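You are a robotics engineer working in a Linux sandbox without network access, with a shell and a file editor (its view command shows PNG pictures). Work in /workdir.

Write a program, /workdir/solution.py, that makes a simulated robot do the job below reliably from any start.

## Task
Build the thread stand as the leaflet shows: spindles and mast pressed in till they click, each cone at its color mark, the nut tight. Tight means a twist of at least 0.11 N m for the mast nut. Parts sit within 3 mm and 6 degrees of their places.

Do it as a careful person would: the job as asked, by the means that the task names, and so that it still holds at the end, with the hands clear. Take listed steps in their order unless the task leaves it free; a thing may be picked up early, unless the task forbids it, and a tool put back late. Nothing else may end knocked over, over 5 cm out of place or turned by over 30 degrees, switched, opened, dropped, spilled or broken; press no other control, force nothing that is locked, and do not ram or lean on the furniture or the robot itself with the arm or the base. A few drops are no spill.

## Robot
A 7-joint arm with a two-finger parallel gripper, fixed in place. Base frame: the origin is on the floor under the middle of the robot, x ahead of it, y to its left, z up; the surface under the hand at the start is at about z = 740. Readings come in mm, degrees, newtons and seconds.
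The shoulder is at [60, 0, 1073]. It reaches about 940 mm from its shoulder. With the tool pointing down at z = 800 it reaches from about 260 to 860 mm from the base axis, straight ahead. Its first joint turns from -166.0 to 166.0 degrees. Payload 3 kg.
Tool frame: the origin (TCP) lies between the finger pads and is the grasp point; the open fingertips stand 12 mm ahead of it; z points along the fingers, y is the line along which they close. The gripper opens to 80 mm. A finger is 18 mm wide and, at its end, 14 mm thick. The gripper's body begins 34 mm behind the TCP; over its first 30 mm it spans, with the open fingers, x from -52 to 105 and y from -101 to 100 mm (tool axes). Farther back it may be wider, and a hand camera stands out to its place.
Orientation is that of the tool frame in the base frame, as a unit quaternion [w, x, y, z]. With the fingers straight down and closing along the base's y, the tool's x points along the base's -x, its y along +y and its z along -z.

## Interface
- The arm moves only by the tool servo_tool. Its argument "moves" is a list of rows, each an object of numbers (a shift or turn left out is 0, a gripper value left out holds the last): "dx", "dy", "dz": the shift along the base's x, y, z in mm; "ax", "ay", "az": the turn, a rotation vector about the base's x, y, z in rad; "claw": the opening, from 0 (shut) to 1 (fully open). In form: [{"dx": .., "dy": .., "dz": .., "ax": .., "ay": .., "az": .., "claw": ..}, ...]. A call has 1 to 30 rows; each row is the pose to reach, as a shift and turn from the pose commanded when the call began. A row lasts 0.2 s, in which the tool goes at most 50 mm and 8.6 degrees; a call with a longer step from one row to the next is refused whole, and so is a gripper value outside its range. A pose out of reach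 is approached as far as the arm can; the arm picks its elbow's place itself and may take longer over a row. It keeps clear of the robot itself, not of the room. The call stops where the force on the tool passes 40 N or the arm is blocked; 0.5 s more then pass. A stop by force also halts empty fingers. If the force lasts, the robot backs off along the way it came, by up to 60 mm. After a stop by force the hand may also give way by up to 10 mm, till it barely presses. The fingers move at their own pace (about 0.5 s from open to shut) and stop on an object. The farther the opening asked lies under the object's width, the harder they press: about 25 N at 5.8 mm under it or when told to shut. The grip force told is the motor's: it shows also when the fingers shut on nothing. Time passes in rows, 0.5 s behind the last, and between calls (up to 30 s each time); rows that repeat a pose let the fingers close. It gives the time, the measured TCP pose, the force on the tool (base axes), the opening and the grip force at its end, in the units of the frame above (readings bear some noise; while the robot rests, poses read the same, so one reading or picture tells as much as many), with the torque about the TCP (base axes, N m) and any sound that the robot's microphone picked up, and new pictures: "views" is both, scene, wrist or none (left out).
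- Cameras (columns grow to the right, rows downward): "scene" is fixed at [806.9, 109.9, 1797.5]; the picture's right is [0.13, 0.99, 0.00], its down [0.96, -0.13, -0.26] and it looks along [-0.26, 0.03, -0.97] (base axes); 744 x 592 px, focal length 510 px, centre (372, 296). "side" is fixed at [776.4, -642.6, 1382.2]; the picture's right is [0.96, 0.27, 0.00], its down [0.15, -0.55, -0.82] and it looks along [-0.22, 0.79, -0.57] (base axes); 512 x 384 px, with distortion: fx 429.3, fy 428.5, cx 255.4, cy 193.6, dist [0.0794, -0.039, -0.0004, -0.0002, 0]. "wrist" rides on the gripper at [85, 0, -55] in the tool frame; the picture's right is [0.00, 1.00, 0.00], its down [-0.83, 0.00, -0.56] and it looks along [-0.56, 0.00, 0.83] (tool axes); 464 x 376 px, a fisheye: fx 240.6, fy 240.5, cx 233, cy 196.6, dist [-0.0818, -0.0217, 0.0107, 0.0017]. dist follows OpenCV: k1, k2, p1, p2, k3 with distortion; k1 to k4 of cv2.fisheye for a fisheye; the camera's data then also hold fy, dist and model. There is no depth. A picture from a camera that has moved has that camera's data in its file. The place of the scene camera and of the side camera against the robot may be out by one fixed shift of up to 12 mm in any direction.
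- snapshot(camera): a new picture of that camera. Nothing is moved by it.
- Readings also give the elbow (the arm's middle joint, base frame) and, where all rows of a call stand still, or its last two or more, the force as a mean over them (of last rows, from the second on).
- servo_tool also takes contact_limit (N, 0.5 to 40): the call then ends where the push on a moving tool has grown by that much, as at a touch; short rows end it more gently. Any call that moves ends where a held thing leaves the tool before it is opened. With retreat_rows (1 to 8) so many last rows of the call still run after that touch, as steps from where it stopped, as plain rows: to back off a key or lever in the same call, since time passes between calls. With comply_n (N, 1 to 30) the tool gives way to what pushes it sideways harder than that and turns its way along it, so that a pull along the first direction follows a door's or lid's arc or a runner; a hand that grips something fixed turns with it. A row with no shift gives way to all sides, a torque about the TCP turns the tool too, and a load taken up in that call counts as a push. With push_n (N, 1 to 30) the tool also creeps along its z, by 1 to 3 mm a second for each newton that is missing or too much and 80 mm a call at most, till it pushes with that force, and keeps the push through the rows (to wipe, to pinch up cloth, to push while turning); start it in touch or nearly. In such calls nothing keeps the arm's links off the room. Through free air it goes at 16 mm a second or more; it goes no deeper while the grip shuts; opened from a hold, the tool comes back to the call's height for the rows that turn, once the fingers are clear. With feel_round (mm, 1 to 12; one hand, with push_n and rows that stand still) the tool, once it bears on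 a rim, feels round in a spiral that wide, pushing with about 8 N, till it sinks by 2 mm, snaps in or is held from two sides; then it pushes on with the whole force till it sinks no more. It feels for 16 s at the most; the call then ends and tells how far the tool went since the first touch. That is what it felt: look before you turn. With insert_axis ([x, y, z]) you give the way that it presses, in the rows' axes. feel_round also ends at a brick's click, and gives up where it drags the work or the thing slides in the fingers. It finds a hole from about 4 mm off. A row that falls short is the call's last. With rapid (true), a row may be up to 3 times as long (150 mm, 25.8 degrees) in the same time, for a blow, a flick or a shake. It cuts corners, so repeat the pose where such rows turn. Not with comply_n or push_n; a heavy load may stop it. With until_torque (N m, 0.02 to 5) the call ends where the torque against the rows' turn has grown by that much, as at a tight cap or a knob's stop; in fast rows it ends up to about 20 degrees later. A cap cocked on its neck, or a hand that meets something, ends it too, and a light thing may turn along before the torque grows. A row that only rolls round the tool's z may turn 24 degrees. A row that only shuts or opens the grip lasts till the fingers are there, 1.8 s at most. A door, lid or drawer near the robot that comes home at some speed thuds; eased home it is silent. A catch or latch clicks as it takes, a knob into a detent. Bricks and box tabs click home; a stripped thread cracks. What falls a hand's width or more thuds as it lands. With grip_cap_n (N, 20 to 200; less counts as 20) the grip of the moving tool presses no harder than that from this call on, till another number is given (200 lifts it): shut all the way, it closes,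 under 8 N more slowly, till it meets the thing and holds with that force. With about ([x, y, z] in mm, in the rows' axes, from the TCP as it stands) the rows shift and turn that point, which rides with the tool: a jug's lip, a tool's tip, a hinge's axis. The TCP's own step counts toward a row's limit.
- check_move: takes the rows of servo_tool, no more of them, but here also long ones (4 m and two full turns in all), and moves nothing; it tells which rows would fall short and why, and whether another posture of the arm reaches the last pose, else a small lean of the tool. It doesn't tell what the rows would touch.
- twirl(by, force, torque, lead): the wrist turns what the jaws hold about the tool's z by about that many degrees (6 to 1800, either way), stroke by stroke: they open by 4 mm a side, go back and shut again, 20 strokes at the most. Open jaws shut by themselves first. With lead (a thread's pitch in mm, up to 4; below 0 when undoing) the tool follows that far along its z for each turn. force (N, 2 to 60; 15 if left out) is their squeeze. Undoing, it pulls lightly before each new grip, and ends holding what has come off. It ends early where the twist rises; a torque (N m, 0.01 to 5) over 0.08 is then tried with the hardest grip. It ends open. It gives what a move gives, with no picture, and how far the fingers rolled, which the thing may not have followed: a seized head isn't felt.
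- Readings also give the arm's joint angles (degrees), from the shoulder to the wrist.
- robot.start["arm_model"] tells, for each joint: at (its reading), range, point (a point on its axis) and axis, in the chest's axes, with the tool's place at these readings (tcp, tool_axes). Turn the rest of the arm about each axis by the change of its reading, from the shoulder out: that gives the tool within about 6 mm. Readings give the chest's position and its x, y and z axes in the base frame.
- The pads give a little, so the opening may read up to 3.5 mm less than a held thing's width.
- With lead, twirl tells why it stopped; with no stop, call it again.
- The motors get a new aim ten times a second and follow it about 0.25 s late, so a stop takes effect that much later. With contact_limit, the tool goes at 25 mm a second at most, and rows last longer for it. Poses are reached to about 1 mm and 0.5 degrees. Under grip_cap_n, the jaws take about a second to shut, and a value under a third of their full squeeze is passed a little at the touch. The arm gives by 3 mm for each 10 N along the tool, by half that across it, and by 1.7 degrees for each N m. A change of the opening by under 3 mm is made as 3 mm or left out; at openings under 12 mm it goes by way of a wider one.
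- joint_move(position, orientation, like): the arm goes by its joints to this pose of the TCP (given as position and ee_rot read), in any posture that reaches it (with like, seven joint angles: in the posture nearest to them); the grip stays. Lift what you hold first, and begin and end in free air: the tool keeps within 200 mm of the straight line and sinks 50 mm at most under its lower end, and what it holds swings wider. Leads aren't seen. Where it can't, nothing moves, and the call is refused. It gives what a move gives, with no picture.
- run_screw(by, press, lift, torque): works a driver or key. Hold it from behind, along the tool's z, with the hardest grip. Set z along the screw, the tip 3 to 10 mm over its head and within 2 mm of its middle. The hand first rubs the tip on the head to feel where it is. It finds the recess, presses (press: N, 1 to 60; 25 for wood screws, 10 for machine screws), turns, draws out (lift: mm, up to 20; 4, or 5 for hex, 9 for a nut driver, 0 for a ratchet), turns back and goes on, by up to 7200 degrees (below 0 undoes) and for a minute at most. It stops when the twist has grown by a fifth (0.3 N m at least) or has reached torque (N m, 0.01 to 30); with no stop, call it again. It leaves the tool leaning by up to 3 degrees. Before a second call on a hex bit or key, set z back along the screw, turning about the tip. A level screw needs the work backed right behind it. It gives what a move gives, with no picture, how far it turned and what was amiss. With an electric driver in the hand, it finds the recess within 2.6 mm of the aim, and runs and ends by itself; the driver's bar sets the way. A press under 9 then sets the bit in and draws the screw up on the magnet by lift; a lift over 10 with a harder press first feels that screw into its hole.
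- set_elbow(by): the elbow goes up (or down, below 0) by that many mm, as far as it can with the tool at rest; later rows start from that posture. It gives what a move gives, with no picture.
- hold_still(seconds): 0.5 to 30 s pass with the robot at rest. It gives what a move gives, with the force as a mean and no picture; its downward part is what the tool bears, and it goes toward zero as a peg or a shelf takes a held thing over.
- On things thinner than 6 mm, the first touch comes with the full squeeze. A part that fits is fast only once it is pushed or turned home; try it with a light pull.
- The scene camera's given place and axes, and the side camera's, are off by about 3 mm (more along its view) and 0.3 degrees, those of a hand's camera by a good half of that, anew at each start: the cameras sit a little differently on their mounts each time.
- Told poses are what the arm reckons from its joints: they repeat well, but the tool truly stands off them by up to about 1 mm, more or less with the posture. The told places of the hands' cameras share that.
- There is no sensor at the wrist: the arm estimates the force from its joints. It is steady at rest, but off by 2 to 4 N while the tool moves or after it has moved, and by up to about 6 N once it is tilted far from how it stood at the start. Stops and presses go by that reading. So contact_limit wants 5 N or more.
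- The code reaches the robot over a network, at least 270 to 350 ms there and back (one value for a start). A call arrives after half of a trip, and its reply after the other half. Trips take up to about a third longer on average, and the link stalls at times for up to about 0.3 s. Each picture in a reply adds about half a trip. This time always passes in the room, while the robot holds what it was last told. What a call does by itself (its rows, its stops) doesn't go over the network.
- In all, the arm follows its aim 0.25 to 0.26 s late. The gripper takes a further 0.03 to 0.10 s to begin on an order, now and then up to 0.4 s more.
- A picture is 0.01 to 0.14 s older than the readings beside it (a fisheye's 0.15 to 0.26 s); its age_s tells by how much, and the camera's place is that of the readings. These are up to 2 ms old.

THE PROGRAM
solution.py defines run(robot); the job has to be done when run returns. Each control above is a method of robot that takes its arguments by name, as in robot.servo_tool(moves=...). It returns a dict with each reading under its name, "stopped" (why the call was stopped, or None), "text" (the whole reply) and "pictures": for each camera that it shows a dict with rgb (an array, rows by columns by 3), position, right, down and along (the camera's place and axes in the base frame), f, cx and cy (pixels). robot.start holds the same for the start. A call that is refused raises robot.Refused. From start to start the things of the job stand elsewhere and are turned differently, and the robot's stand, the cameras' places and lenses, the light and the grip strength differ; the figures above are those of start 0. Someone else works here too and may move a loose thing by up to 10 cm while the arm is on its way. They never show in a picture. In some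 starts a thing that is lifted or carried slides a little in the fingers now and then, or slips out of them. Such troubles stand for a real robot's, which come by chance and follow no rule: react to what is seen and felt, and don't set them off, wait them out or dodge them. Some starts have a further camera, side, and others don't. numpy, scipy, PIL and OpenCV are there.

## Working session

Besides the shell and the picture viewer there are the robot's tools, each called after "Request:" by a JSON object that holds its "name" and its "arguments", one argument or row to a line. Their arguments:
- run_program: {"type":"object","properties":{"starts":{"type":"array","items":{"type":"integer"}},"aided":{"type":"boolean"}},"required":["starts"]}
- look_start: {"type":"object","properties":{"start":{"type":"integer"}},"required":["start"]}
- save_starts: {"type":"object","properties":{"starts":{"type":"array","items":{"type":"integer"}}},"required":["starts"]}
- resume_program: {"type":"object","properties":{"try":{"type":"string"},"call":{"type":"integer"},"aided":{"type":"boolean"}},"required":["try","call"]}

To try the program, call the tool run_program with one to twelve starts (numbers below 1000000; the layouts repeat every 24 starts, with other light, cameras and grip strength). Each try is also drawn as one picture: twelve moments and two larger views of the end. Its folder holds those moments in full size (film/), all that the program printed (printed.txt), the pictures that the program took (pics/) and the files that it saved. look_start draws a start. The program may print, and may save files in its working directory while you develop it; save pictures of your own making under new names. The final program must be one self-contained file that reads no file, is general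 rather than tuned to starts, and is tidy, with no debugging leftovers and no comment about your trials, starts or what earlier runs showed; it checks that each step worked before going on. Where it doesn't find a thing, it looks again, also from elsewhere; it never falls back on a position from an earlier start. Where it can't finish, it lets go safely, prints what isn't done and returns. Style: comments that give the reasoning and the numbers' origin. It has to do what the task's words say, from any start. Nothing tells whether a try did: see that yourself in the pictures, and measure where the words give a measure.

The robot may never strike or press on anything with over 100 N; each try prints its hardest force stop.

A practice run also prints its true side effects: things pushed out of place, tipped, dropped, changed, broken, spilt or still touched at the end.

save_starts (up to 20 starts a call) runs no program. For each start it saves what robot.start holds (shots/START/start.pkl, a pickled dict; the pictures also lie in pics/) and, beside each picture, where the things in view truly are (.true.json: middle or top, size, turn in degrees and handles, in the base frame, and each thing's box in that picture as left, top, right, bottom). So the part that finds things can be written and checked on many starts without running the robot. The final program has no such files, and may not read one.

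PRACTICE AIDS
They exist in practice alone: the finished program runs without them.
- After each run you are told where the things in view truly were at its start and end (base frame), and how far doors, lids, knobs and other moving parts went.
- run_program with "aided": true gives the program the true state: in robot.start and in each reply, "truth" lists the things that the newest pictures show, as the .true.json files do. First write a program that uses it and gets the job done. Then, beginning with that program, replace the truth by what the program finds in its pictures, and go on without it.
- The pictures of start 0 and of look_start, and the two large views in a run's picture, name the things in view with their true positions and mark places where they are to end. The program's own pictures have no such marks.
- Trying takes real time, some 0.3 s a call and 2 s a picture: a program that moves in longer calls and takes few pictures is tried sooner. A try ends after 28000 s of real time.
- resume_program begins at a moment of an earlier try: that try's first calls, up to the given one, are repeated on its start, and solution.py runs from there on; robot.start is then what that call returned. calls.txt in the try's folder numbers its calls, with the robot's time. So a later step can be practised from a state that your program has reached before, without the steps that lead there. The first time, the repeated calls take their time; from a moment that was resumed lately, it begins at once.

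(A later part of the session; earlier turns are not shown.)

```bash
cd /workdir; cat src/a_base.py src/b_view.py
```

```text
"""Builds the thread stand of the leaflet.

Order of work (the leaflet's): spindles, foam pads, cone holders, lower mast, cones, upper
mast, guide bar, nut.

Lengths are mm and angles degrees. Once the stand's base has been found, everything is
reckoned in the kit's frame: x along the row of spindle holes, y from that row toward the
leaflet, z up with the table at TABLE. The kit's dimensions were measured in close views of
the hand camera; where the kit stands and where its parts lie is found anew in every run.
"""
import heapq
from contextlib import suppress
from copy import copy
from functools import cached_property, lru_cache
from itertools import islice, permutations, product

import cv2
import numpy as np
from scipy.ndimage import grey_closing
from scipy.optimize import least_squares
from scipy.spatial import ConvexHull
from scipy.spatial.transform import Rotation

EX, EY, UP = np.eye(3)

TABLE, BOARD, BASE = 740.0, 749.0, 771.0           # heights of the three top faces
TABLE_AREA = (-555, 555, -340, 330)                # x from, x to, y from, y to
BOARD_AREA = (-410, 410, -286, 34)
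BASE_AREA = (-152, 152, -161, -61)
LEAFLET_AREA = (-225, 225, 28, 330)
RACK_AREA, RACK = (-402, -168, -25, 5), 767.0      # the block that the rods come in
SPINDLE_HOLES = np.array([[x, -127.0, BASE] for x in (-112.5, -37.5, 37.5, 112.5)])
MAST_HOLE = np.array([0.0, -81.0, BASE])
BASE_HOLES = np.vstack([SPINDLE_HOLES, MAST_HOLE])
HOLE_DEPTH = 16.0
RACK_HOLES = np.array([[x, -10.0, RACK] for x in range(-385, -184, 40)])


class Failed(Exception):
    """A step did not work; the message says what was seen or felt."""


# ---------------------------------------------------------------------------- geometry

def unit(v):
    return v / (np.linalg.norm(v, axis=-1, keepdims=True) + 1e-12)


def length(v):
    return float(np.linalg.norm(v))


def turn(vector):
    """Matrix of a rotation vector given in degrees."""
    return Rotation.from_rotvec(vector, degrees=True).as_matrix()


def turn_between(start, end):
    """Rotation vector, in degrees, that takes one orientation to another."""
    return Rotation.from_matrix(end @ start.T).as_rotvec(degrees=True)


def angle_between(a, b):
    return float(np.degrees(np.arctan2(length(np.cross(a, b)), a @ b)))


def swing(a, b):
    """Rotation vector of the least turn from direction a to direction b."""
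    axis = np.cross(a, b)
    if length(axis) < 1e-9:
        axis = np.cross(a, EX + 0.1 * EY)
    return unit(axis) * angle_between(a, b)


def compass(heading):
    return np.array([np.cos(np.radians(heading)), np.sin(np.radians(heading)), 0.0])


def tilted(tilt, heading):
    """The direction that leans from straight up by tilt toward heading."""
    return np.cos(np.radians(tilt)) * UP + np.sin(np.radians(tilt)) * compass(heading)


def bearing(v):
    return float(np.degrees(np.arctan2(v[1], v[0])))


def wrap(angle, middle=0.0):
    return (angle - middle + 180) % 360 - 180 + middle


def hand_down(heading, tilt=0.0):
    """Tool axes with the fingers down and the hand camera facing along heading.

    A tilt above 0 makes the fingers point toward the heading, too.
    """
    ahead = compass(heading)
    across = np.cross(UP, ahead)
    return turn(-tilt * across) @ np.column_stack([-ahead, across, -UP])


def heading_and_lean(axes):
    """Splits tool axes into a heading and the lean (a rotation vector) away from plumb."""
    lean = swing(-UP, axes[:, 2])
    return bearing(-(turn(-lean) @ axes[:, 0])), lean


def inside(area, points, margin=0.0):
    x, y = points[..., 0], points[..., 1]
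    return ((x > area[0] - margin) & (x < area[1] + margin)
            & (y > area[2] - margin) & (y < area[3] + margin))


class Pose:
    """A frame: its origin, and its axes as the columns of a matrix."""

    def __init__(self, origin, axes):
        self.origin, self.axes = np.array(origin, float), np.array(axes, float)

    def __matmul__(self, other):
        return Pose(self.out(other.origin), self.axes @ other.axes)

    def inverse(self):
        return Pose(-self.origin @ self.axes, self.axes.T)

    def out(self, points):
        """From this frame to the one that it is given in."""
        return points @ self.axes.T + self.origin

    def into(self, points):
        return (points - self.origin) @ self.axes

    def shifted(self, by):
        return Pose(self.origin + by, self.axes)

    def at_height(self, z):
        return self.shifted((z - self.origin[2]) * UP)


IDENTITY = Pose(np.zeros(3), np.eye(3))


# ---------------------------------------------------------------------------- pictures

# Brightness and two colour differences. Taken of logarithms, they let shade cancel.
TONE = np.array([[1 / 3, 1 / 3, 1 / 3], [1.2, 0, -1.2], [0.8, -1.6, 0.8]], np.float32).T
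DARK = 25           # added first, so that the grain in dark places makes no edges
EDGE = 0.02         # the change of tone per pixel of a faint edge, about twice the grain's

# Hue and its half width, saturation, brightness. The board's wood has hue 34, saturation 0.4.
COLOURS = {"red": (-4, 16, (0.55, 1), (0.1, 9)), "orange": (21, 9, (0.58, 1), (0.55, 9)),
           "yellow": (48, 12, (0.65, 1), (0.2, 9)), "green": (120, 40, (0.35, 1), (0.08, 9)),
           "blue": (230, 30, (0.42, 1), (0.1, 9)), "dark": (0, 180, (0, 0.36), (0, 0.6)),
           "white": (0, 180, (0, 0.22), (0.55, 9))}


class View:
    """A picture with its camera (pinhole, radial or fisheye), placed in the kit's frame."""

    def __init__(self, picture, kit=IDENTITY, mount=np.zeros(6), white=np.ones(3)):
        self.picture, self.white = picture, white
        axes = np.column_stack([picture["right"], picture["down"], picture["along"]])
        told = Pose(picture["position"], Rotation.from_matrix(axes).as_matrix())
        self.pose = kit.inverse() @ told @ Pose(mount[:3], turn(mount[3:]))
        self.focal = np.array([picture["f"], picture.get("fy") or picture["f"]], float)
        self.centre = np.array([picture["cx"], picture["cy"]], float)
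        self.fisheye = picture.get("model") == "fisheye"
        self.dist = np.asarray(picture.get("dist", np.zeros(5)), float)
        self.hand = None            # the hand's blocks, where they may hide things

    @cached_property
    def rgb(self):
        return cv2.GaussianBlur(np.asarray(self.picture["rgb"], np.float32), (0, 0), 0.5)

    def project(self, points):
        q = self.pose.into(points)
        k = self.dist
        if self.fisheye:
            r = np.hypot(q[..., 0], q[..., 1]) + 1e-9
            t = np.minimum(np.arctan2(r, q[..., 2]), 1.4)
            s = t * t
            scale = t * (1 + s * (k[0] + s * (k[1] + s * (k[2] + s * k[3])))) / r
        else:
            depth = np.maximum(q[..., 2], 1.0)
            s = np.minimum((q[..., 0] ** 2 + q[..., 1] ** 2) / depth ** 2, 1.5)
            scale = (1 + s * (k[0] + s * (k[1] + s * k[4]))) / depth
        return q[..., :2] * scale[..., None] * self.focal + self.centre

    def shows(self, pixels):
        """Which pixels lie in the picture and, for the fisheye, in its image circle."""
        rows, columns = self.rgb.shape[:2]
        ok = inside((0, columns - 1, 0, rows - 1), pixels, -3)
        if self.fisheye:
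            ok &= np.linalg.norm(pixels - self.centre, axis=-1) < 0.92 * self.focal[0]
        return ok

    def colours(self, pixels):
        return sample(self.rgb, pixels)

    @cached_property
    def edges(self):
        return edge_field(self.rgb)

    @cached_property
    def hsv(self):
        """Colours without the light's cast, and brightness against most of the picture's."""
        balanced = cv2.GaussianBlur(self.rgb, (0, 0), 1.0) / self.white * self.white.mean()
        hsv = cv2.cvtColor(balanced.astype(np.float32), cv2.COLOR_RGB2HSV)
        rows, columns = hsv.shape[:2]
        hsv[..., 2] /= np.percentile(hsv[rows // 9:2 * rows // 3, columns // 5:-columns // 5, 2], 70)
        return hsv

    def has_colour(self, colour, points):
        """Whether the picture has this colour where the points show (0 to 1)."""
        hue, width, (s_low, s_high), (v_low, v_high) = COLOURS[colour]
        h, s, v = np.moveaxis(self.hsv, 2, 0)
        mask = (abs(wrap(h - hue)) <= width) & (s >= s_low) & (s <= s_high) & (v > v_low) & (v < v_high)
        return sample(mask.astype(np.float32), self.project(points))


def edge_field(rgb):
    """Each pixel's edge as a vector at twice its angle, near 1 long at a clear edge."""
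    tone = np.log(cv2.GaussianBlur(rgb, (0, 0), 0.7) + DARK) @ TONE
    gx, gy = (cv2.Sobel(tone, cv2.CV_32F, i, 1 - i) / 8 for i in (1, 0))
    xx, yy, xy = (cv2.GaussianBlur(v.sum(axis=2), (0, 0), 0.8) for v in (gx * gx, gy * gy, gx * gy))
    return np.dstack([xx - yy, 2 * xy]) / (xx + yy + EDGE ** 2)[..., None]


def sample(image, pixels):
    """Values of an image between its pixels."""
    flat = pixels.reshape(-1, pixels.shape[-2], 2).astype(np.float32)
    values = cv2.remap(image, flat, None, cv2.INTER_LINEAR, borderMode=cv2.BORDER_REPLICATE)
    return values.reshape(pixels.shape[:-1] + image.shape[2:])


class Plan:
    """A picture redrawn to scale on a level plane; columns run along x and rows along y."""

    def __init__(self, view, area, z, step):
        self.corner, self.step = np.array([area[0], area[2], z], float), step
        x, y = np.meshgrid(np.arange(area[0], area[1], step), np.arange(area[2], area[3], step))
        self.points = np.dstack([x, y, np.full_like(x, z)]).astype(float)
        pixels = view.project(self.points)
        self.rgb, self.valid = view.colours(pixels), view.shows(pixels)

    def point(self, column, row):
        return self.corner + self.step * np.array([column, row, 0.0])


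def disc(radius):
    size = 2 * int(round(radius)) + 1
    return cv2.getStructuringElement(cv2.MORPH_ELLIPSE, (size, size))


def dark_holes(view, area, z, diameter):
    """Middles of round dark holes in a bright level face."""
    plan = Plan(view, area, z, diameter / 12)
    grey = cv2.GaussianBlur(plan.rgb.mean(axis=2), (0, 0), 1.0)
    # Closing with a disc wider than the hole gives the brightness of the face round it.
    depth = 1 - grey / (cv2.morphologyEx(grey, cv2.MORPH_CLOSE, disc(11)) + 1)
    count, labels, stats, _ = cv2.connectedComponentsWithStats(
        ((depth > 0.4) & plan.valid).astype(np.uint8))
    holes = []
    for i in range(1, count):
        _, _, width, height, size = stats[i]
        if 35 < size < 230 and max(width, height) < 1.4 * min(width, height) \
                and size > 0.62 * width * height:
            rows, columns = np.nonzero(cv2.dilate((labels == i).astype(np.uint8), disc(2)))
            weight = np.clip(depth[rows, columns] - 0.2, 0, 0.35)
            holes.append(plan.point(columns @ weight / weight.sum(), rows @ weight / weight.sum()))
    return np.array(holes).reshape(-1, 3)


def match_holes(found, pattern, tolerance):
    """Lays a rigid pattern of holes on the found ones; gives pairs (pattern index, point)."""
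    best, best_cost = [], np.inf
    for i, j in zip(*np.triu_indices(len(pattern), 1)):
        span = pattern[j] - pattern[i]
        gaps = np.linalg.norm(found[:, None] - found[None], axis=-1)
        for a, b in zip(*np.nonzero(abs(gaps - length(span)) < tolerance)):
            axes = turn(UP * (bearing(found[b] - found[a]) - bearing(span)))
            laid = (pattern - (pattern[i] + pattern[j]) / 2) @ axes.T + (found[a] + found[b]) / 2
            miss = np.linalg.norm(laid[:, None] - found[None], axis=-1)
            # Of two equal matches, the one that turns the pattern less wins.
            cost = np.minimum(miss.min(axis=1), tolerance).sum() + 0.2 * tolerance * (1 - axes[0, 0])
            if cost < best_cost:
                best_cost = cost
                best = [(k, found[m.argmin()]) for k, m in enumerate(miss) if m.min() < tolerance]
    return best


def kit_in_scene(view):
    """The kit's frame as the scene camera shows it, and how well it matches (up to 1).

    The wooden board with the white base and bar on it is matched at every turn. Wood is
    told from the grey table and the white parts by red exceeding blue.
    """
    step, half = 6.0, 450
    plan = Plan(view, (-600, 1500, -1350, 1350), BOARD + 8, step)
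    red, blue = plan.rgb[..., 0], plan.rgb[..., 2]
    warmth = cv2.GaussianBlur((red - blue) / (red + blue + 60) * plan.valid, (0, 0), 1.0)
    x, y = np.meshgrid(*[np.arange(-half, half + 1, step)] * 2)
    middle = np.array([0.0, (BOARD_AREA[2] + BOARD_AREA[3]) / 2, 0.0])
    best = (-1.0, IDENTITY)
    for yaw in range(0, 360, 3):
        axes = turn(UP * yaw)
        points = np.dstack([x, y, 0 * x]) @ axes + middle
        white = inside(BASE_AREA, points) | inside((-130, 130, -11, 11), points)
        wood = inside(BOARD_AREA, points) & ~white
        used = inside(BOARD_AREA, points, 36)
        template = ((wood - wood[used].mean()) * used).astype(np.float32)
        match = cv2.matchTemplate(warmth, template, cv2.TM_CCORR)
        _, _, _, (column, row) = cv2.minMaxLoc(match)
        patch = warmth[row:row + len(x), column:column + len(x)]
        quality = np.corrcoef(patch[used], template[used])[0, 1]
        origin = plan.point(column, row) + [half, half, 0] - axes @ middle
        kit = Pose([origin[0], origin[1], 0], axes)
        # The leaflet faces whoever works here, so the robot is in front of the board.
        if quality > best[0] and kit.into(np.zeros(3))[1] < BOARD_AREA[2]:
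            best = (quality, kit)
    return best[1], best[0]


def calibrate(sightings, kit):
    """Fits the kit's place and turn, and the hand camera's mount, to sightings of the base's holes.

    The kit's height is kept, as pictures from above can't tell it from the mount's. The
    spreads that hold the mount are the stated ones (2 mm, more along the view, 0.2 degrees). Also gives the
    error that is left, in pixels.
    """
    def frames(x):
        return kit @ Pose([x[0], x[1], 0], turn(UP * x[2])), x[3:]

    def misses(x):
        frame, mount = frames(x)
        pixels = [(View(picture, frame, mount).project(BASE_HOLES[index]) - seen).ravel() / 0.5
                  for picture, index, seen in sightings]
        return np.concatenate(pixels + [x[3:6] / [2, 2, 4], x[6:] / 0.2])

    best = least_squares(misses, np.zeros(9), loss="soft_l1", f_scale=2.0)
    return *frames(best.x), 0.5 * float(np.sqrt(np.mean(best.fun[:-6] ** 2)))
```

```bash
cd /workdir; cat src/c_shapes.py
```

```text
# ---------------------------------------------------------------------------- shapes

class Block:
    """A box, given by its limits (x from, x to, y from, y to, z from, z to) in a frame."""

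    def __init__(self, limits, frame=IDENTITY):
        low, high = np.array(limits[::2], float), np.array(limits[1::2], float)
        self.half = (high - low) / 2
        self.pose = frame @ Pose((high + low) / 2, np.eye(3))

    def distance(self, points):
        q = abs(self.pose.into(points)) - self.half
        return np.linalg.norm(np.maximum(q, 0), axis=-1) + np.minimum(q.max(axis=-1), 0)

    def skin(self, spacing):
        """Points on its faces."""
        ticks = [np.linspace(-h, h, int(np.ceil(2 * h / spacing)) + 1) for h in self.half]
        grid = np.stack(np.meshgrid(*ticks), axis=-1).reshape(-1, 3)
        return self.pose.out(grid[(abs(grid) > self.half - 1e-6).any(axis=1)])


class Kind:
    """A sort of part.

    profile is its outline as (height, radius) from the foot up, bores are the radii of the
    holes in its foot and top, and grip is the TCP's height over its foot when it is held.
    """

    def __init__(self, name, colour, profile, bores, grip):
        self.name, self.colour, self.bores, self.grip = name, colour, bores, grip
        self.heights, self.radii = np.array(profile, float).T
        self.height, self.width = self.heights[-1], 2 * self.radii.max()
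        self.rod = self.height > 4 * self.width     # can stand only in a hole

    def radius(self, height):
        return np.interp(height, self.heights, self.radii)

    def width_at(self, height):
        """What the pads close on when the TCP is at this height."""
        return 2 * float(self.radius(height + np.arange(-12, 6)).max())

    @cached_property
    def rests(self):
        """The ways it lies still on a level floor, as (tilt, height of its middle).

        They are the sides of its outline's hull that have its centre of mass over them.
        """
        h = np.linspace(0, self.height, 60)
        mass = np.array([0, np.average(h, weights=self.radius(h) ** 2) - self.height / 2])
        outline = np.c_[self.radii, self.heights - self.height / 2]
        hull = ConvexHull(np.vstack([outline, outline * [-1, 1]]))
        return [(float(np.degrees(np.arccos(np.clip(-up, -1, 1)))), -offset)
                for (out, up, offset), (a, b) in zip(hull.equations, hull.points[hull.simplices])
                if out > -1e-6 and 0 < (mass - a) @ (b - a) < (b - a) @ (b - a)]


# Parts are held near their tops, so that the hand's body stays over their neighbours. The
# nut's grip keeps the fingertips 4 mm over its foot, clear of the bar while it is turned.
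SPINDLE = Kind("spindle", None, [(0, 2.5), (2, 4), (84, 4), (91, 2.5)], (0, 0), 80)
LOWER_MAST = Kind("lower mast", "dark", [(0, 3.5), (16, 4), (16.1, 6.8), (116, 6.8)], (0, 4.7), 105)
UPPER_MAST = Kind("upper mast", None, [(0, 3.5), (16, 4), (16.1, 5.9), (116, 5.9), (116.1, 3),
                                       (132.5, 3)], (0, 0), 105)
PAD = Kind("foam pad", "dark", [(0, 26), (8, 26)], (5.2, 5.2), 12)
HOLDER = Kind("cone holder", "white", [(0, 16.4), (37.8, 11.3)], (4.1, 4.1), 29)
NUT = Kind("nut", "orange", [(0, 6.5), (6, 6.5), (6.1, 12.1), (16, 12.1)], (2.9, 2.9), 16)
BAR = Kind("guide bar", "white", [(0, 11), (8, 11)], (3.5, 3.5), 4)
CONES = {colour: Kind(colour + " cone", colour, [(0, 21.5), (5.5, 21), (9.5, 26.9), (94.6, 19.5),
                                                 (99, 12), (106, 11.2)], (19, 8.6), 87)
         for colour in ("red", "yellow", "green", "blue")}


class Part:
    """A round part somewhere. Its pose has the origin at its middle and z toward its top."""

    def __init__(self, kind, middle, axis=UP):
        self.kind = kind
        self.pose = Pose(middle, turn(swing(UP, np.asarray(axis, float))))
        self.squash = 1.0       # foam between the fingers is narrower along its y
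        self.extent = np.hypot(kind.height, kind.width) / 2

    @classmethod
    def standing(cls, kind, foot):
        return cls(kind, np.asarray(foot, float) + UP * kind.height / 2)

    @property
    def middle(self):
        return self.pose.origin

    @property
    def axis(self):
        return self.pose.axes[:, 2]

    @property
    def tilt(self):
        return angle_between(self.axis, UP)

    def point(self, height):
        """The point of its axis so far above its foot."""
        return self.middle + self.axis * (height - self.kind.height / 2)

    def moved(self, frame):
        other = copy(self)
        other.pose = frame @ self.pose
        return other

    def shifted(self, by):
        return self.moved(IDENTITY.shifted(by))

    def distance(self, points):
        q = self.pose.into(points)
        half = self.kind.height / 2
        radial = np.hypot(q[..., 0], q[..., 1]) - self.kind.radius(q[..., 2] + half)
        axial = abs(q[..., 2]) - half
        return (np.hypot(np.maximum(radial, 0), np.maximum(axial, 0))
                + np.minimum(np.maximum(radial, axial), 0))

    def skin(self, spacing):
        heights = np.linspace(0, self.kind.height, int(self.kind.height / spacing) + 2)
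        angles = np.radians(np.arange(0, 360, 30))
        h, a = (v.ravel() for v in np.meshgrid(heights, angles))
        r = self.kind.radius(h)
        return self.pose.out(np.c_[r * np.cos(a), r * np.sin(a), h - self.kind.height / 2])

    def outline(self, eye, spacing=2.5):
        """Points and tangents of the edges that face the eye, and which of them are bold.

        Outlines against the background and the rims of bores are bold; a crease between two
        faces that are both in sight may show little.
        """
        kind = self.kind
        eye = self.pose.into(eye) + UP * kind.height / 2
        away, toward = np.hypot(eye[0], eye[1]), np.arctan2(eye[1], eye[0])
        h = np.r_[0, kind.heights, kind.height]
        r = np.r_[kind.bores[0], kind.radii, kind.bores[1]]
        normal = unit(np.c_[np.diff(h), -np.diff(r)])       # of each face: outward, upward
        # A face is in sight at the angles a from the eye's side where gain * cos(a) > bar.
        gain = normal[:, 0] * away
        bar = normal[:, 0] * r[:-1] - normal[:, 1] * (eye[2] - h[:-1])
        rows = []
        for i in np.nonzero(r)[0]:
            a = np.linspace(0, 2 * np.pi, int(np.clip(6.3 * r[i] / spacing, 24, 48)), False)
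            faces = [j for j in (i - 1, i) if 0 <= j < len(gain)]
            in_sight = sum((gain[j] * np.cos(a) > bar[j]).astype(int) for j in faces)
            a, bold = a[in_sight > 0] + toward, in_sight[in_sight > 0] == 1
            rows.append(np.c_[r[i] * np.cos(a), r[i] * np.sin(a), h[i] + 0 * a,
                              -np.sin(a), np.cos(a), 0 * a, bold])
        for j in np.nonzero((abs(bar) < abs(gain)) & (np.diff(h) > 2))[0]:
            count = int(np.clip((h[j + 1] - h[j]) / spacing, 2, 24))
            t = (np.arange(count)[:, None] + 0.5) / count
            for a in toward + np.array([-1, 1]) * np.arccos(bar[j] / gain[j]):
                start, end = (np.array([r[k] * np.cos(a), r[k] * np.sin(a), h[k]])
                              for k in (j, j + 1))
                rows.append(np.c_[start + t * (end - start),
                                  np.tile(np.r_[unit(end - start), 1], (count, 1))])
        rows = np.vstack(rows)
        rows[:, [1, 4]] *= self.squash
        return (self.pose.out(rows[:, :3] - UP * kind.height / 2),
                rows[:, 3:6] @ self.pose.axes.T, rows[:, 6] > 0)


class Bar(Part):
    """The guide bar, 260 by 22 by 8 mm. Its pose has x along it."""

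    BLOCK = Block((-130, 130, -11, 11, -4, 4))
    HOLES = np.array([[x, 0.0, 4.0] for x in (0, -112.5, -37.5, 37.5, 112.5)])
    RADII = (3.5, 2.3, 2.3, 2.3, 2.3)       # the hole for the stud, and the thread eyes

    def __init__(self, middle, heading=0.0):
        super().__init__(BAR, middle)
        self.pose, self.extent = Pose(middle, turn(UP * heading)), 130.0

    def distance(self, points):
        return self.BLOCK.distance(self.pose.into(points))

    def skin(self, spacing):
        return self.pose.out(self.BLOCK.skin(spacing))

    def outline(self, eye, spacing=5.0):
        eye, half, rows = self.pose.into(eye), self.BLOCK.half, []
        for along, side, level in product((0, 1), (-1, 1), (-1, 1)):
            in_sight = int(side * eye[1 - along] > half[1 - along]) + int(level * eye[2] > half[2])
            for t in np.arange(5 - half[along], half[along] - 4.9, spacing / (1 + 2 * along)):
                point = half * [side, side, level]
                point[along] = t
                rows += [np.r_[point, np.eye(3)[along], in_sight == 1]] * (in_sight > 0)
        for hole, radius in zip(self.HOLES * [1, 1, np.sign(eye[2])], self.RADII):
            rows += [np.r_[hole + radius * compass(a), compass(a + 90), 1] for a in range(0, 360, 24)]
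        rows = np.array(rows)
        return self.pose.out(rows[:, :3]), rows[:, 3:6] @ self.pose.axes.T, rows[:, 6] > 0


class Seat:
    """Where a part belongs: the part as it sits there, and the rod that it goes onto or into."""

    def __init__(self, part, onto=None):
        self.part, self.kind, self.onto = part, part.kind, onto
        # How far it sinks from the first touch on.
        self.entry = (HOLE_DEPTH if part.kind.rod
                      else onto.point(onto.kind.height)[2] - part.point(0)[2])


def hand_blocks(opening, frame=IDENTITY):
    """The gripper in the tool's frame: (fingers, body, hand camera).

    The sizes are the stated ones, told apart into boxes from pictures of the hand.
    """
    fingers = []
    for side in (-1, 1):
        for inner, outer, z in ((0, 14, (-5, 12)), (2, 20, (-20, -5)), (4, 26, (-34, -20))):
            y = sorted(side * (opening / 2 + v) for v in (inner, outer))
            fingers.append(Block((-9.5, 9.5, *y, *z), frame))
    body = [Block(limits, frame) for limits in (
        (-20.5, 20.5, -101, 101, -66, -41), (-30, 30, -103, 103, -120, -66),
        (-20.5, 20.5, -92, 92, -41, -34), (-52, -30, -16, 16, -87, -42))]
    return fingers, body, [Block((30, 110, -16, 16, -95, -47), frame)]


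def fixtures():
    """What stays where it is. The table is taken to go on, as the robot's stand is as high."""
    # The leaflet leans back by 32 degrees from the board's rear edge.
    leaflet = Block((-213, 213, 0, 60, -10, 302), Pose([0, 34, BOARD], turn(-32 * EX)))
    rests = [Block((x - 5, x + 5, -20, 20, BOARD, 765)) for x in (-100, 100)]
    return [Block((-3000, 3000, -3000, 3000, 0, TABLE)), Block((*BOARD_AREA, 700, BOARD)),
            Block((*BASE_AREA, 700, BASE)), Block((*RACK_AREA, 700, RACK)), leaflet, *rests]


def floor_under(points):
    """The height of the table, board, rack or base under points."""
    z = np.full(points.shape[:-1], TABLE)
    for area, top in ((BOARD_AREA, BOARD), (RACK_AREA, RACK), (BASE_AREA, BASE)):
        z = np.where(inside(area, points), top, z)
    return z


def clearance(points, things, most=60.0):
    """The least distance from points to things, counted up to most."""
    middle = (points.min(axis=0) + points.max(axis=0)) / 2
    reach = np.linalg.norm(points - middle, axis=1).max()
    for thing in things:
        if thing.distance(middle) - reach < most:
            most = min(most, thing.distance(points).min())
    return float(most)
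```

```bash
cd /workdir; cat src/d_fit.py
```

```text
# ---------------------------------------------------------------------------- seeing parts

def edges_in(view, part, covers=()):
    """The part's edges that the view shows: points, tangents, and which of them are bold."""
    eye = view.pose.origin
    points, tangents, bold = part.outline(eye)
    shown = view.shows(view.project(points))
    toward = unit(eye - points)[:, None]
    # Walk from each point toward the camera and see whether something is in the way.
    shown &= part.distance(points[:, None] + toward * np.array([[3], [8], [20]])).min(axis=1) > -0.7
    steps = np.linspace(0.01, 0.95, 40)[:, None]
    rays = points[:, None] + (eye - points)[:, None] * steps
    middle_ray = part.middle + (eye - part.middle) * steps
    for cover in [*covers, *(view.hand or ())]:
        if cover.distance(middle_ray).min() < part.extent + 5:
            shown &= cover.distance(rays).min(axis=1) > 0.3
    return points[shown], tangents[shown], bold[shown], bold[shown].sum() / max(bold.sum(), 1)


def normals_in(view, points, tangents):
    pixels = view.project(points)
    along = unit(view.project(points + 0.2 * tangents) - pixels)
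    return pixels, np.c_[-along[:, 1], along[:, 0]]


def likeness(views, part, covers=(), shifts=np.zeros((1, 3))):
    """How well the pictures' edges follow the part's (up to 1), for each shift.

    Creases count only where they help, as the light may leave them unseen.
    """
    total, weights = np.zeros(len(shifts)), 0.0
    for view in views:
        points, tangents, bold, share = edges_in(view, part, covers)
        if bold.sum() < 8:
            continue
        _, n = normals_in(view, points, tangents)
        doubled = np.c_[n[:, 0] ** 2 - n[:, 1] ** 2, 2 * n[:, 0] * n[:, 1]]
        match = (sample(view.edges, view.project(points + shifts[:, None])) * doubled).sum(axis=2)
        total += share * np.maximum(match[:, bold].mean(axis=1), match.mean(axis=1))
        weights += share
    return total / max(weights, 0.6)


def slide(views, part, reach, covers=(), ways=(EX, EY)):
    """The best place for the part within reach along the ways, and its likeness there."""
    ticks = np.linspace(-reach, reach, 2 * int(min(reach / 1.2, 12) if len(ways) > 1 else 2 * reach) + 1)
    shifts = np.array(list(product(ticks, repeat=len(ways)))) @ np.array(ways)
    scores = likeness(views, part, covers, shifts)
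    best = (scores - 0.04 * (np.linalg.norm(shifts, axis=1) / reach) ** 2).argmax()
    return part.shifted(shifts[best]), float(scores[best])


def nearest_edges(view, pixels, normals, reach):
    """How far along each normal the picture's edge lies (pixels), and how clear it is."""
    ticks = np.arange(-reach - 1.5, reach + 1.6, 0.5)
    along = normals[:, ::-1] * [1, -1]
    across = pixels[:, None] + normals[:, None] * ticks[:, None]
    rgb = sum(view.colours(across + k * along[:, None]) for k in (-1, 0, 1)) / 3
    # No logarithm here: it would pull each edge toward its dark side.
    tone = rgb / (rgb.mean(axis=1, keepdims=True) + DARK) @ TONE
    change = np.linalg.norm(tone[:, 4:] - tone[:, :-4], axis=2) / 2
    ticks = ticks[2:-2]
    middle = change[:, 1:-1]
    peak = (middle >= change[:, :-2]) & (middle >= change[:, 2:])
    clear = middle ** 2 / (middle ** 2 + (1.5 * EDGE) ** 2) * peak
    i = (clear * middle ** 0.25 * np.exp(-0.5 * (ticks[1:-1] / reach) ** 2)).argmax(axis=1)
    rows = np.arange(len(i))
    before, at, after = (change[rows, i + k] for k in range(3))
    between = np.clip((after - before) / (2 * (2 * at - before - after) + 1e-9), -0.5, 0.5)
    return ticks[i + 1] + 0.5 * between, clear[rows, i]


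def fit(views, guess, spread, covers=(), frame=np.eye(3), pivot=None, reaches=(4, 3, 2, 2, 1.5)):
    """Moves a part till its edges lie on those of the pictures.

    spread says how far it may stray from the guess: three shifts and three turns (about the
    pivot, else its middle) along the axes of the frame.
    """
    pivot = guess.middle if pivot is None else pivot

    def motion(x):
        axes = turn(frame @ x[3:])
        return Pose(pivot + frame @ x[:3] - axes @ pivot, axes)

    x, hold = np.zeros(6), np.diag(1 / np.array(spread, float) ** 2)
    for reach in reaches:
        now = motion(x)
        nudges = [motion(x + 0.1 * e) @ now.inverse() for e in np.eye(6)]
        rates, misses, weights = [np.zeros((0, 6))], [[]], [[]]
        for view in views:
            points, tangents, bold, _ = edges_in(view, guess.moved(now), covers)
            if len(points) >= 8:
                pixels, normals = normals_in(view, points, tangents)
                miss, clear = nearest_edges(view, pixels, normals, reach)
                rates.append(np.column_stack([((view.project(nudge.out(points)) - pixels)
                                               * normals).sum(axis=1) / 0.1 for nudge in nudges]))
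                misses.append(miss)
                weights.append(clear * np.where(bold, 1, 0.5))
        rates, misses, weights = np.vstack(rates), np.concatenate(misses), np.concatenate(weights)
        step = np.zeros(6)
        for _ in range(4):      # edges that lie far off belong to something else
            w = weights / (1 + ((misses - rates @ step) / (reach / 3)) ** 2)
            step = np.linalg.solve((rates.T * w) @ rates + hold, rates.T @ (w * misses) - hold @ x)
        x += step
    return guess.moved(motion(x))


def nearest_views(views, point, most=3):
    """The views that show the point from nearest, clear of the fingers."""
    def shown(view):
        ray = point + (view.pose.origin - point) * np.linspace(0.02, 0.98, 60)[:, None]
        return view.shows(view.project(point)) and clearance(ray, view.hand or (), 3) > 2
    return sorted(filter(shown, views), key=lambda view: length(view.pose.origin - point))[:most]


def resting_poses(kind, place):
    """How a part may rest with its middle over a place: (standing or leaning, fallen over)."""
    half, foot = kind.height / 2, kind.radii[0]
    ring = np.array([compass(a) for a in range(0, 360, 15)])
    floors = floor_under(place + ring * (foot + 15))
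    place = place * [1, 1, 0]
    up = [Part(kind, place + UP * (floor + half)) for floor in np.unique(floors)]
    if np.ptp(floors) > 0:      # one side on a step, leaning away from it
        downhill = unit((floors.mean() - floors) @ ring)
        for tilt in np.radians([12, 20, 32]):
            z = floors.min() + foot * np.sin(tilt) + half * np.cos(tilt)
            up.append(Part(kind, place + UP * z, np.cos(tilt) * UP + np.sin(tilt) * downhill))
    fallen = [Part(kind, place + UP * (floor_under(place) + height), tilted(tilt, heading))
              for tilt, height in kind.rests if tilt > 1 and (kind is not PAD or tilt < 179)
              for heading in range(0, 360 if tilt < 179 else 1, 15)]
    return up, fallen


def settle(views, part, covers=()):
    """Fits a part that is nearly placed, held to stand where it seems to. Gives its likeness."""
    if part.kind.rod and part.tilt < 10:        # on the bottom of a hole, with a little play
        part = fit(views, part, (1.5, 1.5, 0.3, 0.7, 0.7, 1), covers, pivot=part.point(0))
        return part, likeness(views, part, covers)[0]
    if part.kind.rod:
        part = settle_rod(views, part, covers)
        return part, likeness(views, part, covers)[0]
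    if part.kind is BAR:        # too narrow to show its roll
        part = fit(views, part, (4, 4, 3, 0.1, 2, 5), covers, part.pose.axes)
        return part, likeness(views, part, covers)[0]
    free = fit(views, part, (4, 4, 3, 8, 8, 8), covers)
    free_score, foot = likeness(views, free, covers)[0], free.point(0)
    floor = floor_under(foot + np.array([EX, -EX, EY, -EY]) * 0.35 * part.kind.radii[0])
    if free.tilt < 9 and np.ptp(floor) == 0 and abs(foot[2] - floor[0]) < 4:
        standing = copy(free)
        standing.pose = Pose([*free.middle[:2], floor[0] + part.kind.height / 2],
                             turn(swing(free.axis, UP)) @ free.pose.axes)
        standing = fit(views, standing, (3, 3, 0.6, 0.01, 0.01, 3), covers)
        score = likeness(views, standing, covers)[0]
        if free.tilt < 4 or score > free_score - 0.03:
            return standing, score
    return free, free_score


def colour_share(views, part):
    """How much of the part's body has its kind's colour."""
    kind = part.kind
    if kind.colour is None:
        return 1.0
    points = np.array([part.point(h) + part.pose.axes @ compass(a) * 0.7 * kind.radius(h)
                       for h in kind.height * np.array([0.25, 0.5, 0.7]) for a in range(0, 360, 45)])
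    return max(float(view.has_colour(kind.colour, points).mean()) for view in views)


SEEN, SURE = 0.55, 0.72     # likeness: a part scores about 0.85, and what isn't one under 0.5
ROD_SEEN = 0.4              # enough where the place is known, as for bright steel against wood


def recognise(views, kind, place, reach, covers=(), fallen_too=True):
    """The part of this kind that best explains the pictures round a place, and its likeness."""
    views = nearest_views(views, place)
    best = (None, 0.0)
    for poses in resting_poses(kind, place)[:1 + fallen_too] if views else ():
        tried = sorted((slide(views, pose, reach, covers) for pose in poses), key=lambda t: -t[1])
        for part, score in tried[:3]:
            if score > max(0.2, best[1] - 0.3):
                part, score = settle(views, part, covers)
                if score > best[1] and colour_share(views, part) > 0.5:
                    best = (part, score)
        if best[1] > SURE:
            break
    return best


def likely_places(views, kind, area):
    """Yields places where the kind's colour gathers, the likeliest first."""
    step = 3.0
    heights = (15, 80) if kind in CONES.values() else (min(kind.height, kind.width) / 2,)
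    total = weights = 0
    for view, height in product(views, heights):
        plan = Plan(view, area, BOARD + height, step)
        sign = view.has_colour(kind.colour, plan.points)
        if kind.colour == "white":
            # The table and base are pale, too, but a part has edges running all ways round it.
            edges = edge_field(plan.rgb)
            every_way = (cv2.GaussianBlur(np.linalg.norm(edges, axis=2), (0, 0), 4.5)
                         - np.linalg.norm(cv2.GaussianBlur(edges, (0, 0), 4.5), axis=2))
            sign = cv2.blur(sign, (7, 7)) * every_way * 3
        elif kind.colour == "dark":     # so is the floor beyond the table
            sign = sign * inside(TABLE_AREA, plan.points, -12)
        weight = plan.valid / np.linalg.norm(plan.points - view.pose.origin, axis=2) ** 3
        if view.hand:       # the lower third of the hand camera's picture is full of fingers
            weight = weight * (view.project(plan.points)[..., 1] < 0.66 * len(view.rgb))
        total, weights = total + weight * sign, weights + weight
    sign = cv2.GaussianBlur(total / (weights + 1e-12), (0, 0), kind.width / 4 / step)
    sign[inside(LEAFLET_AREA, plan.points)] = 0     # it shows pictures of the parts
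    while sign.max() > 0.15:
        row, column = np.unravel_index(sign.argmax(), sign.shape)
        cv2.circle(sign, (int(column), int(row)), int(max(20, kind.width / 2) / step), 0, -1)
        yield plan.point(column, row) * [1, 1, 0] + UP * (BOARD + 10)


def find_round_parts(views, kind, area, known, wanted):
    """Parts of a kind in an area that aren't among the known things; stops at so many."""
    found, doubtful = [], []
    places = list(islice(likely_places(views, kind, area), 60))

    def keep(part):
        if len(found) < wanted and clearance(part.middle[None], known + found, 9) > 3:
            found.append(part)

    # First the quick test for standing parts, then the slow one for any pose.
    for fallen_too, enough, tries in ((False, SURE, 45), (True, SEEN + 0.08, 16)):
        free = (place for place in places if len(found) < wanted and clearance(
            place + np.outer((-8, 0, 15), UP), known + found, 5) > 4)
        for place in islice(free, tries):
            part, score = recognise(views, kind, place, 12, known + found, fallen_too)
            if score > enough:
                keep(part)
            elif score > SEEN - 0.05:       # the close look before the grip will tell
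                doubtful.append((score, part))
    for _, part in sorted(doubtful, key=lambda pair: -pair[0]):
        keep(part)
    return found


def follow_up(views, part, covers):
    """The part as the views show it at about its last place, and its likeness."""
    best = settle(views, slide(views, part, 4, covers)[0], covers)
    if best[1] < SURE and not part.kind.rod and part.kind is not BAR:
        best = max(best, recognise(views, part.kind, part.middle, 10, covers), key=lambda t: t[1])
    return best


def find_bar(views, area, covers):
    """The bar, found by its row of holes, as a list of one or none."""
    best = ([], SEEN)
    for view, z in product(views, (TABLE + 8, BOARD + 8, BOARD + 20)):
        holes = dark_holes(view, area, z, 5.5)
        pairs = match_holes(holes[~inside(LEAFLET_AREA, holes)][:40], Bar.HOLES, 2.5)
        if len(pairs) >= 3:
            along = Bar.HOLES[[i for i, _ in pairs], 0]
            way, middle = np.polyfit(along, np.array([point for _, point in pairs]), 1)
            bar, score = settle(nearest_views(views, middle) or [view],
                                Bar(middle - 4 * UP, bearing(way)), covers)
            if score > best[1]:
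                best = ([bar], score)
    return best[0]


def rod_in_hole(views, kind, mouth, covers):
    """A rod of this kind as it would stand in a hole, and how well the views agree."""
    # In the rack a spindle's foot rests on the board. The other holes have a catch, on which
    # a rod may rest higher.
    in_rack = inside(RACK_AREA, mouth)
    rod = Part.standing(kind, mouth - UP * (HOLE_DEPTH + 2 * (in_rack and kind is SPINDLE)))
    views = nearest_views(views, rod.point(0.7 * kind.height))
    rod = slide(views, rod, 2.5, covers)[0]
    if not in_rack:
        rod = slide(views, rod.shifted(5 * UP), 6, covers, ways=(UP,))[0]
    return settle(views, rod, covers)


def streaks(view, kind, area):
    """Yields rods lying flat where the view has a streak of their size, the clearest first.

    Steel mirrors what is round it, so it has no colour of its own; it differs from the floor on
    both its sides, and unlike the edges of the furniture it ends.
    """
    step, radius = 2.0, kind.width / 2
    plan = Plan(view, area, BOARD + radius + 5, step)
    tone = cv2.GaussianBlur(np.log(plan.rgb + DARK) @ TONE, (0, 0), radius / 3 / step)
    free = plan.valid & ~inside(LEAFLET_AREA, plan.points, -8)
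    free &= view.project(plan.points)[..., 1] < 0.66 * len(view.rgb)        # above the fingers
    grid = np.dstack(np.meshgrid(*map(np.arange, free.shape[::-1]))).astype(np.float32)
    half = kind.height / 2 / step
    x, y = np.meshgrid(*[np.arange(-int(half) - 14, int(half) + 15)] * 2)
    headings, scores = np.arange(0, 180, 6), []
    for heading in headings:
        along, across = compass(heading)[:2], compass(heading + 90)[:2]
        left, right = (tone - sample(tone, grid + side * across * (radius + 3) / step)
                       for side in (-1, 1))
        ridge = np.maximum((left * right).sum(axis=2), 0)
        ridge = ridge / (ridge + 0.12 ** 2) * free
        t, on_line = x * along[0] + y * along[1], abs(x * across[0] + y * across[1]) < 1
        body, *ends = (cv2.filter2D(ridge, -1, np.float32(mask / mask.sum())) for mask in (
            on_line & (abs(t) < 0.9 * half), on_line & (abs(t - half - 9) < 5),
            on_line & (abs(t + half + 9) < 5)))
        scores.append(body - 0.6 * np.maximum(*ends))
    scores = np.array(scores)
    while scores.max() > 0.2:
        i, row, column = np.unravel_index(scores.argmax(), scores.shape)
        rod = Part(kind, plan.point(column, row), compass(headings[i]))
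        scores[:, rod.distance(plan.points) < 4] = 0
        yield rod


def raised(rod, eye, heights):
    """The rod with its ends moved along their lines of sight to other heights."""
    ends = [end + (eye - end) * (z - end[2]) / (eye - end)[2]
            for end, z in zip((rod.point(0), rod.point(rod.kind.height)), heights)]
    return Part(rod.kind, (ends[0] + ends[1]) / 2, ends[1] - ends[0])


def find_fallen_rod(views, kind, area, covers, earlier):
    """A rod that lies or leans somewhere, as a list of one or none.

    What the earlier views show at the same place belongs to the furniture.
    """
    def merit(rod):
        before = likeness(nearest_views(earlier, rod.middle), rod, covers)[0]
        sunk = max(0.0, -clearance(rod.skin(10), covers, 0) - 3)
        return (likeness(nearest_views(views, rod.middle), rod, covers)[0]
                - max(0.0, before - 0.15) - sunk / 10)

    tried = []
    for view in views:
        for rod in islice(streaks(view, kind, area), 8):
            eye = view.pose.origin
            flat = raised(rod, eye, [floor_under(rod.middle) + kind.width / 2] * 2)
            before = likeness(nearest_views(earlier, flat.middle), flat, covers)[0]
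            tried.append((slide([view], flat, 2.5, covers)[1] - before, flat, eye))
    best = ([], ROD_SEEN)
    for _, flat, eye in sorted(tried, key=lambda t: -t[0])[:5]:
        near = nearest_views(views, flat.middle)
        levels = flat.middle[2] + np.array([-22, -9, 0, 8, 15, 22, 32, 45])
        levels = levels[levels > TABLE]
        rods = [raised(flat, eye, heights) for heights in product(levels, repeat=2)]
        rods.sort(key=lambda rod: 0.002 * abs(rod.tilt - 90) - likeness(near, rod, covers)[0])
        for rod in [flat] + rods[:2]:
            rod = settle_rod(near, rod, covers)
            if merit(rod) > best[1]:
                best = ([rod], merit(rod))
    return best[0]


def flipped(part):
    return Part(part.kind, part.middle, -part.axis)


def settle_rod(views, rod, covers):
    """Fits a fallen rod: across its length, then along it, where only its ends tell."""
    rod = fit(views, rod, (3, 3, 3, 4, 4, 4), covers)
    tried = []
    for way, bonus in ((rod, 0.02), (flipped(rod), 0.0)):
        way = slide(views, way, 20, covers, ways=(way.axis,))[0]
        way = fit(views, way, (3, 3, 3, 4, 4, 4), covers)
        ends = np.array([way.point(0), way.point(way.kind.height)])
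        levels = floor_under(ends) + way.kind.width / 2
        if np.ptp(levels) == 0 and abs(ends[:, 2] - levels).max() < 5:      # it lies flat
            way = fit(views, raised(way, views[0].pose.origin, levels),
                      (3, 3, 0.1, 0.1, 0.1, 4), covers)
        tried.append((likeness(views, way, covers)[0] + bonus, way))
    return max(tried, key=lambda pair: pair[0])[1]
```

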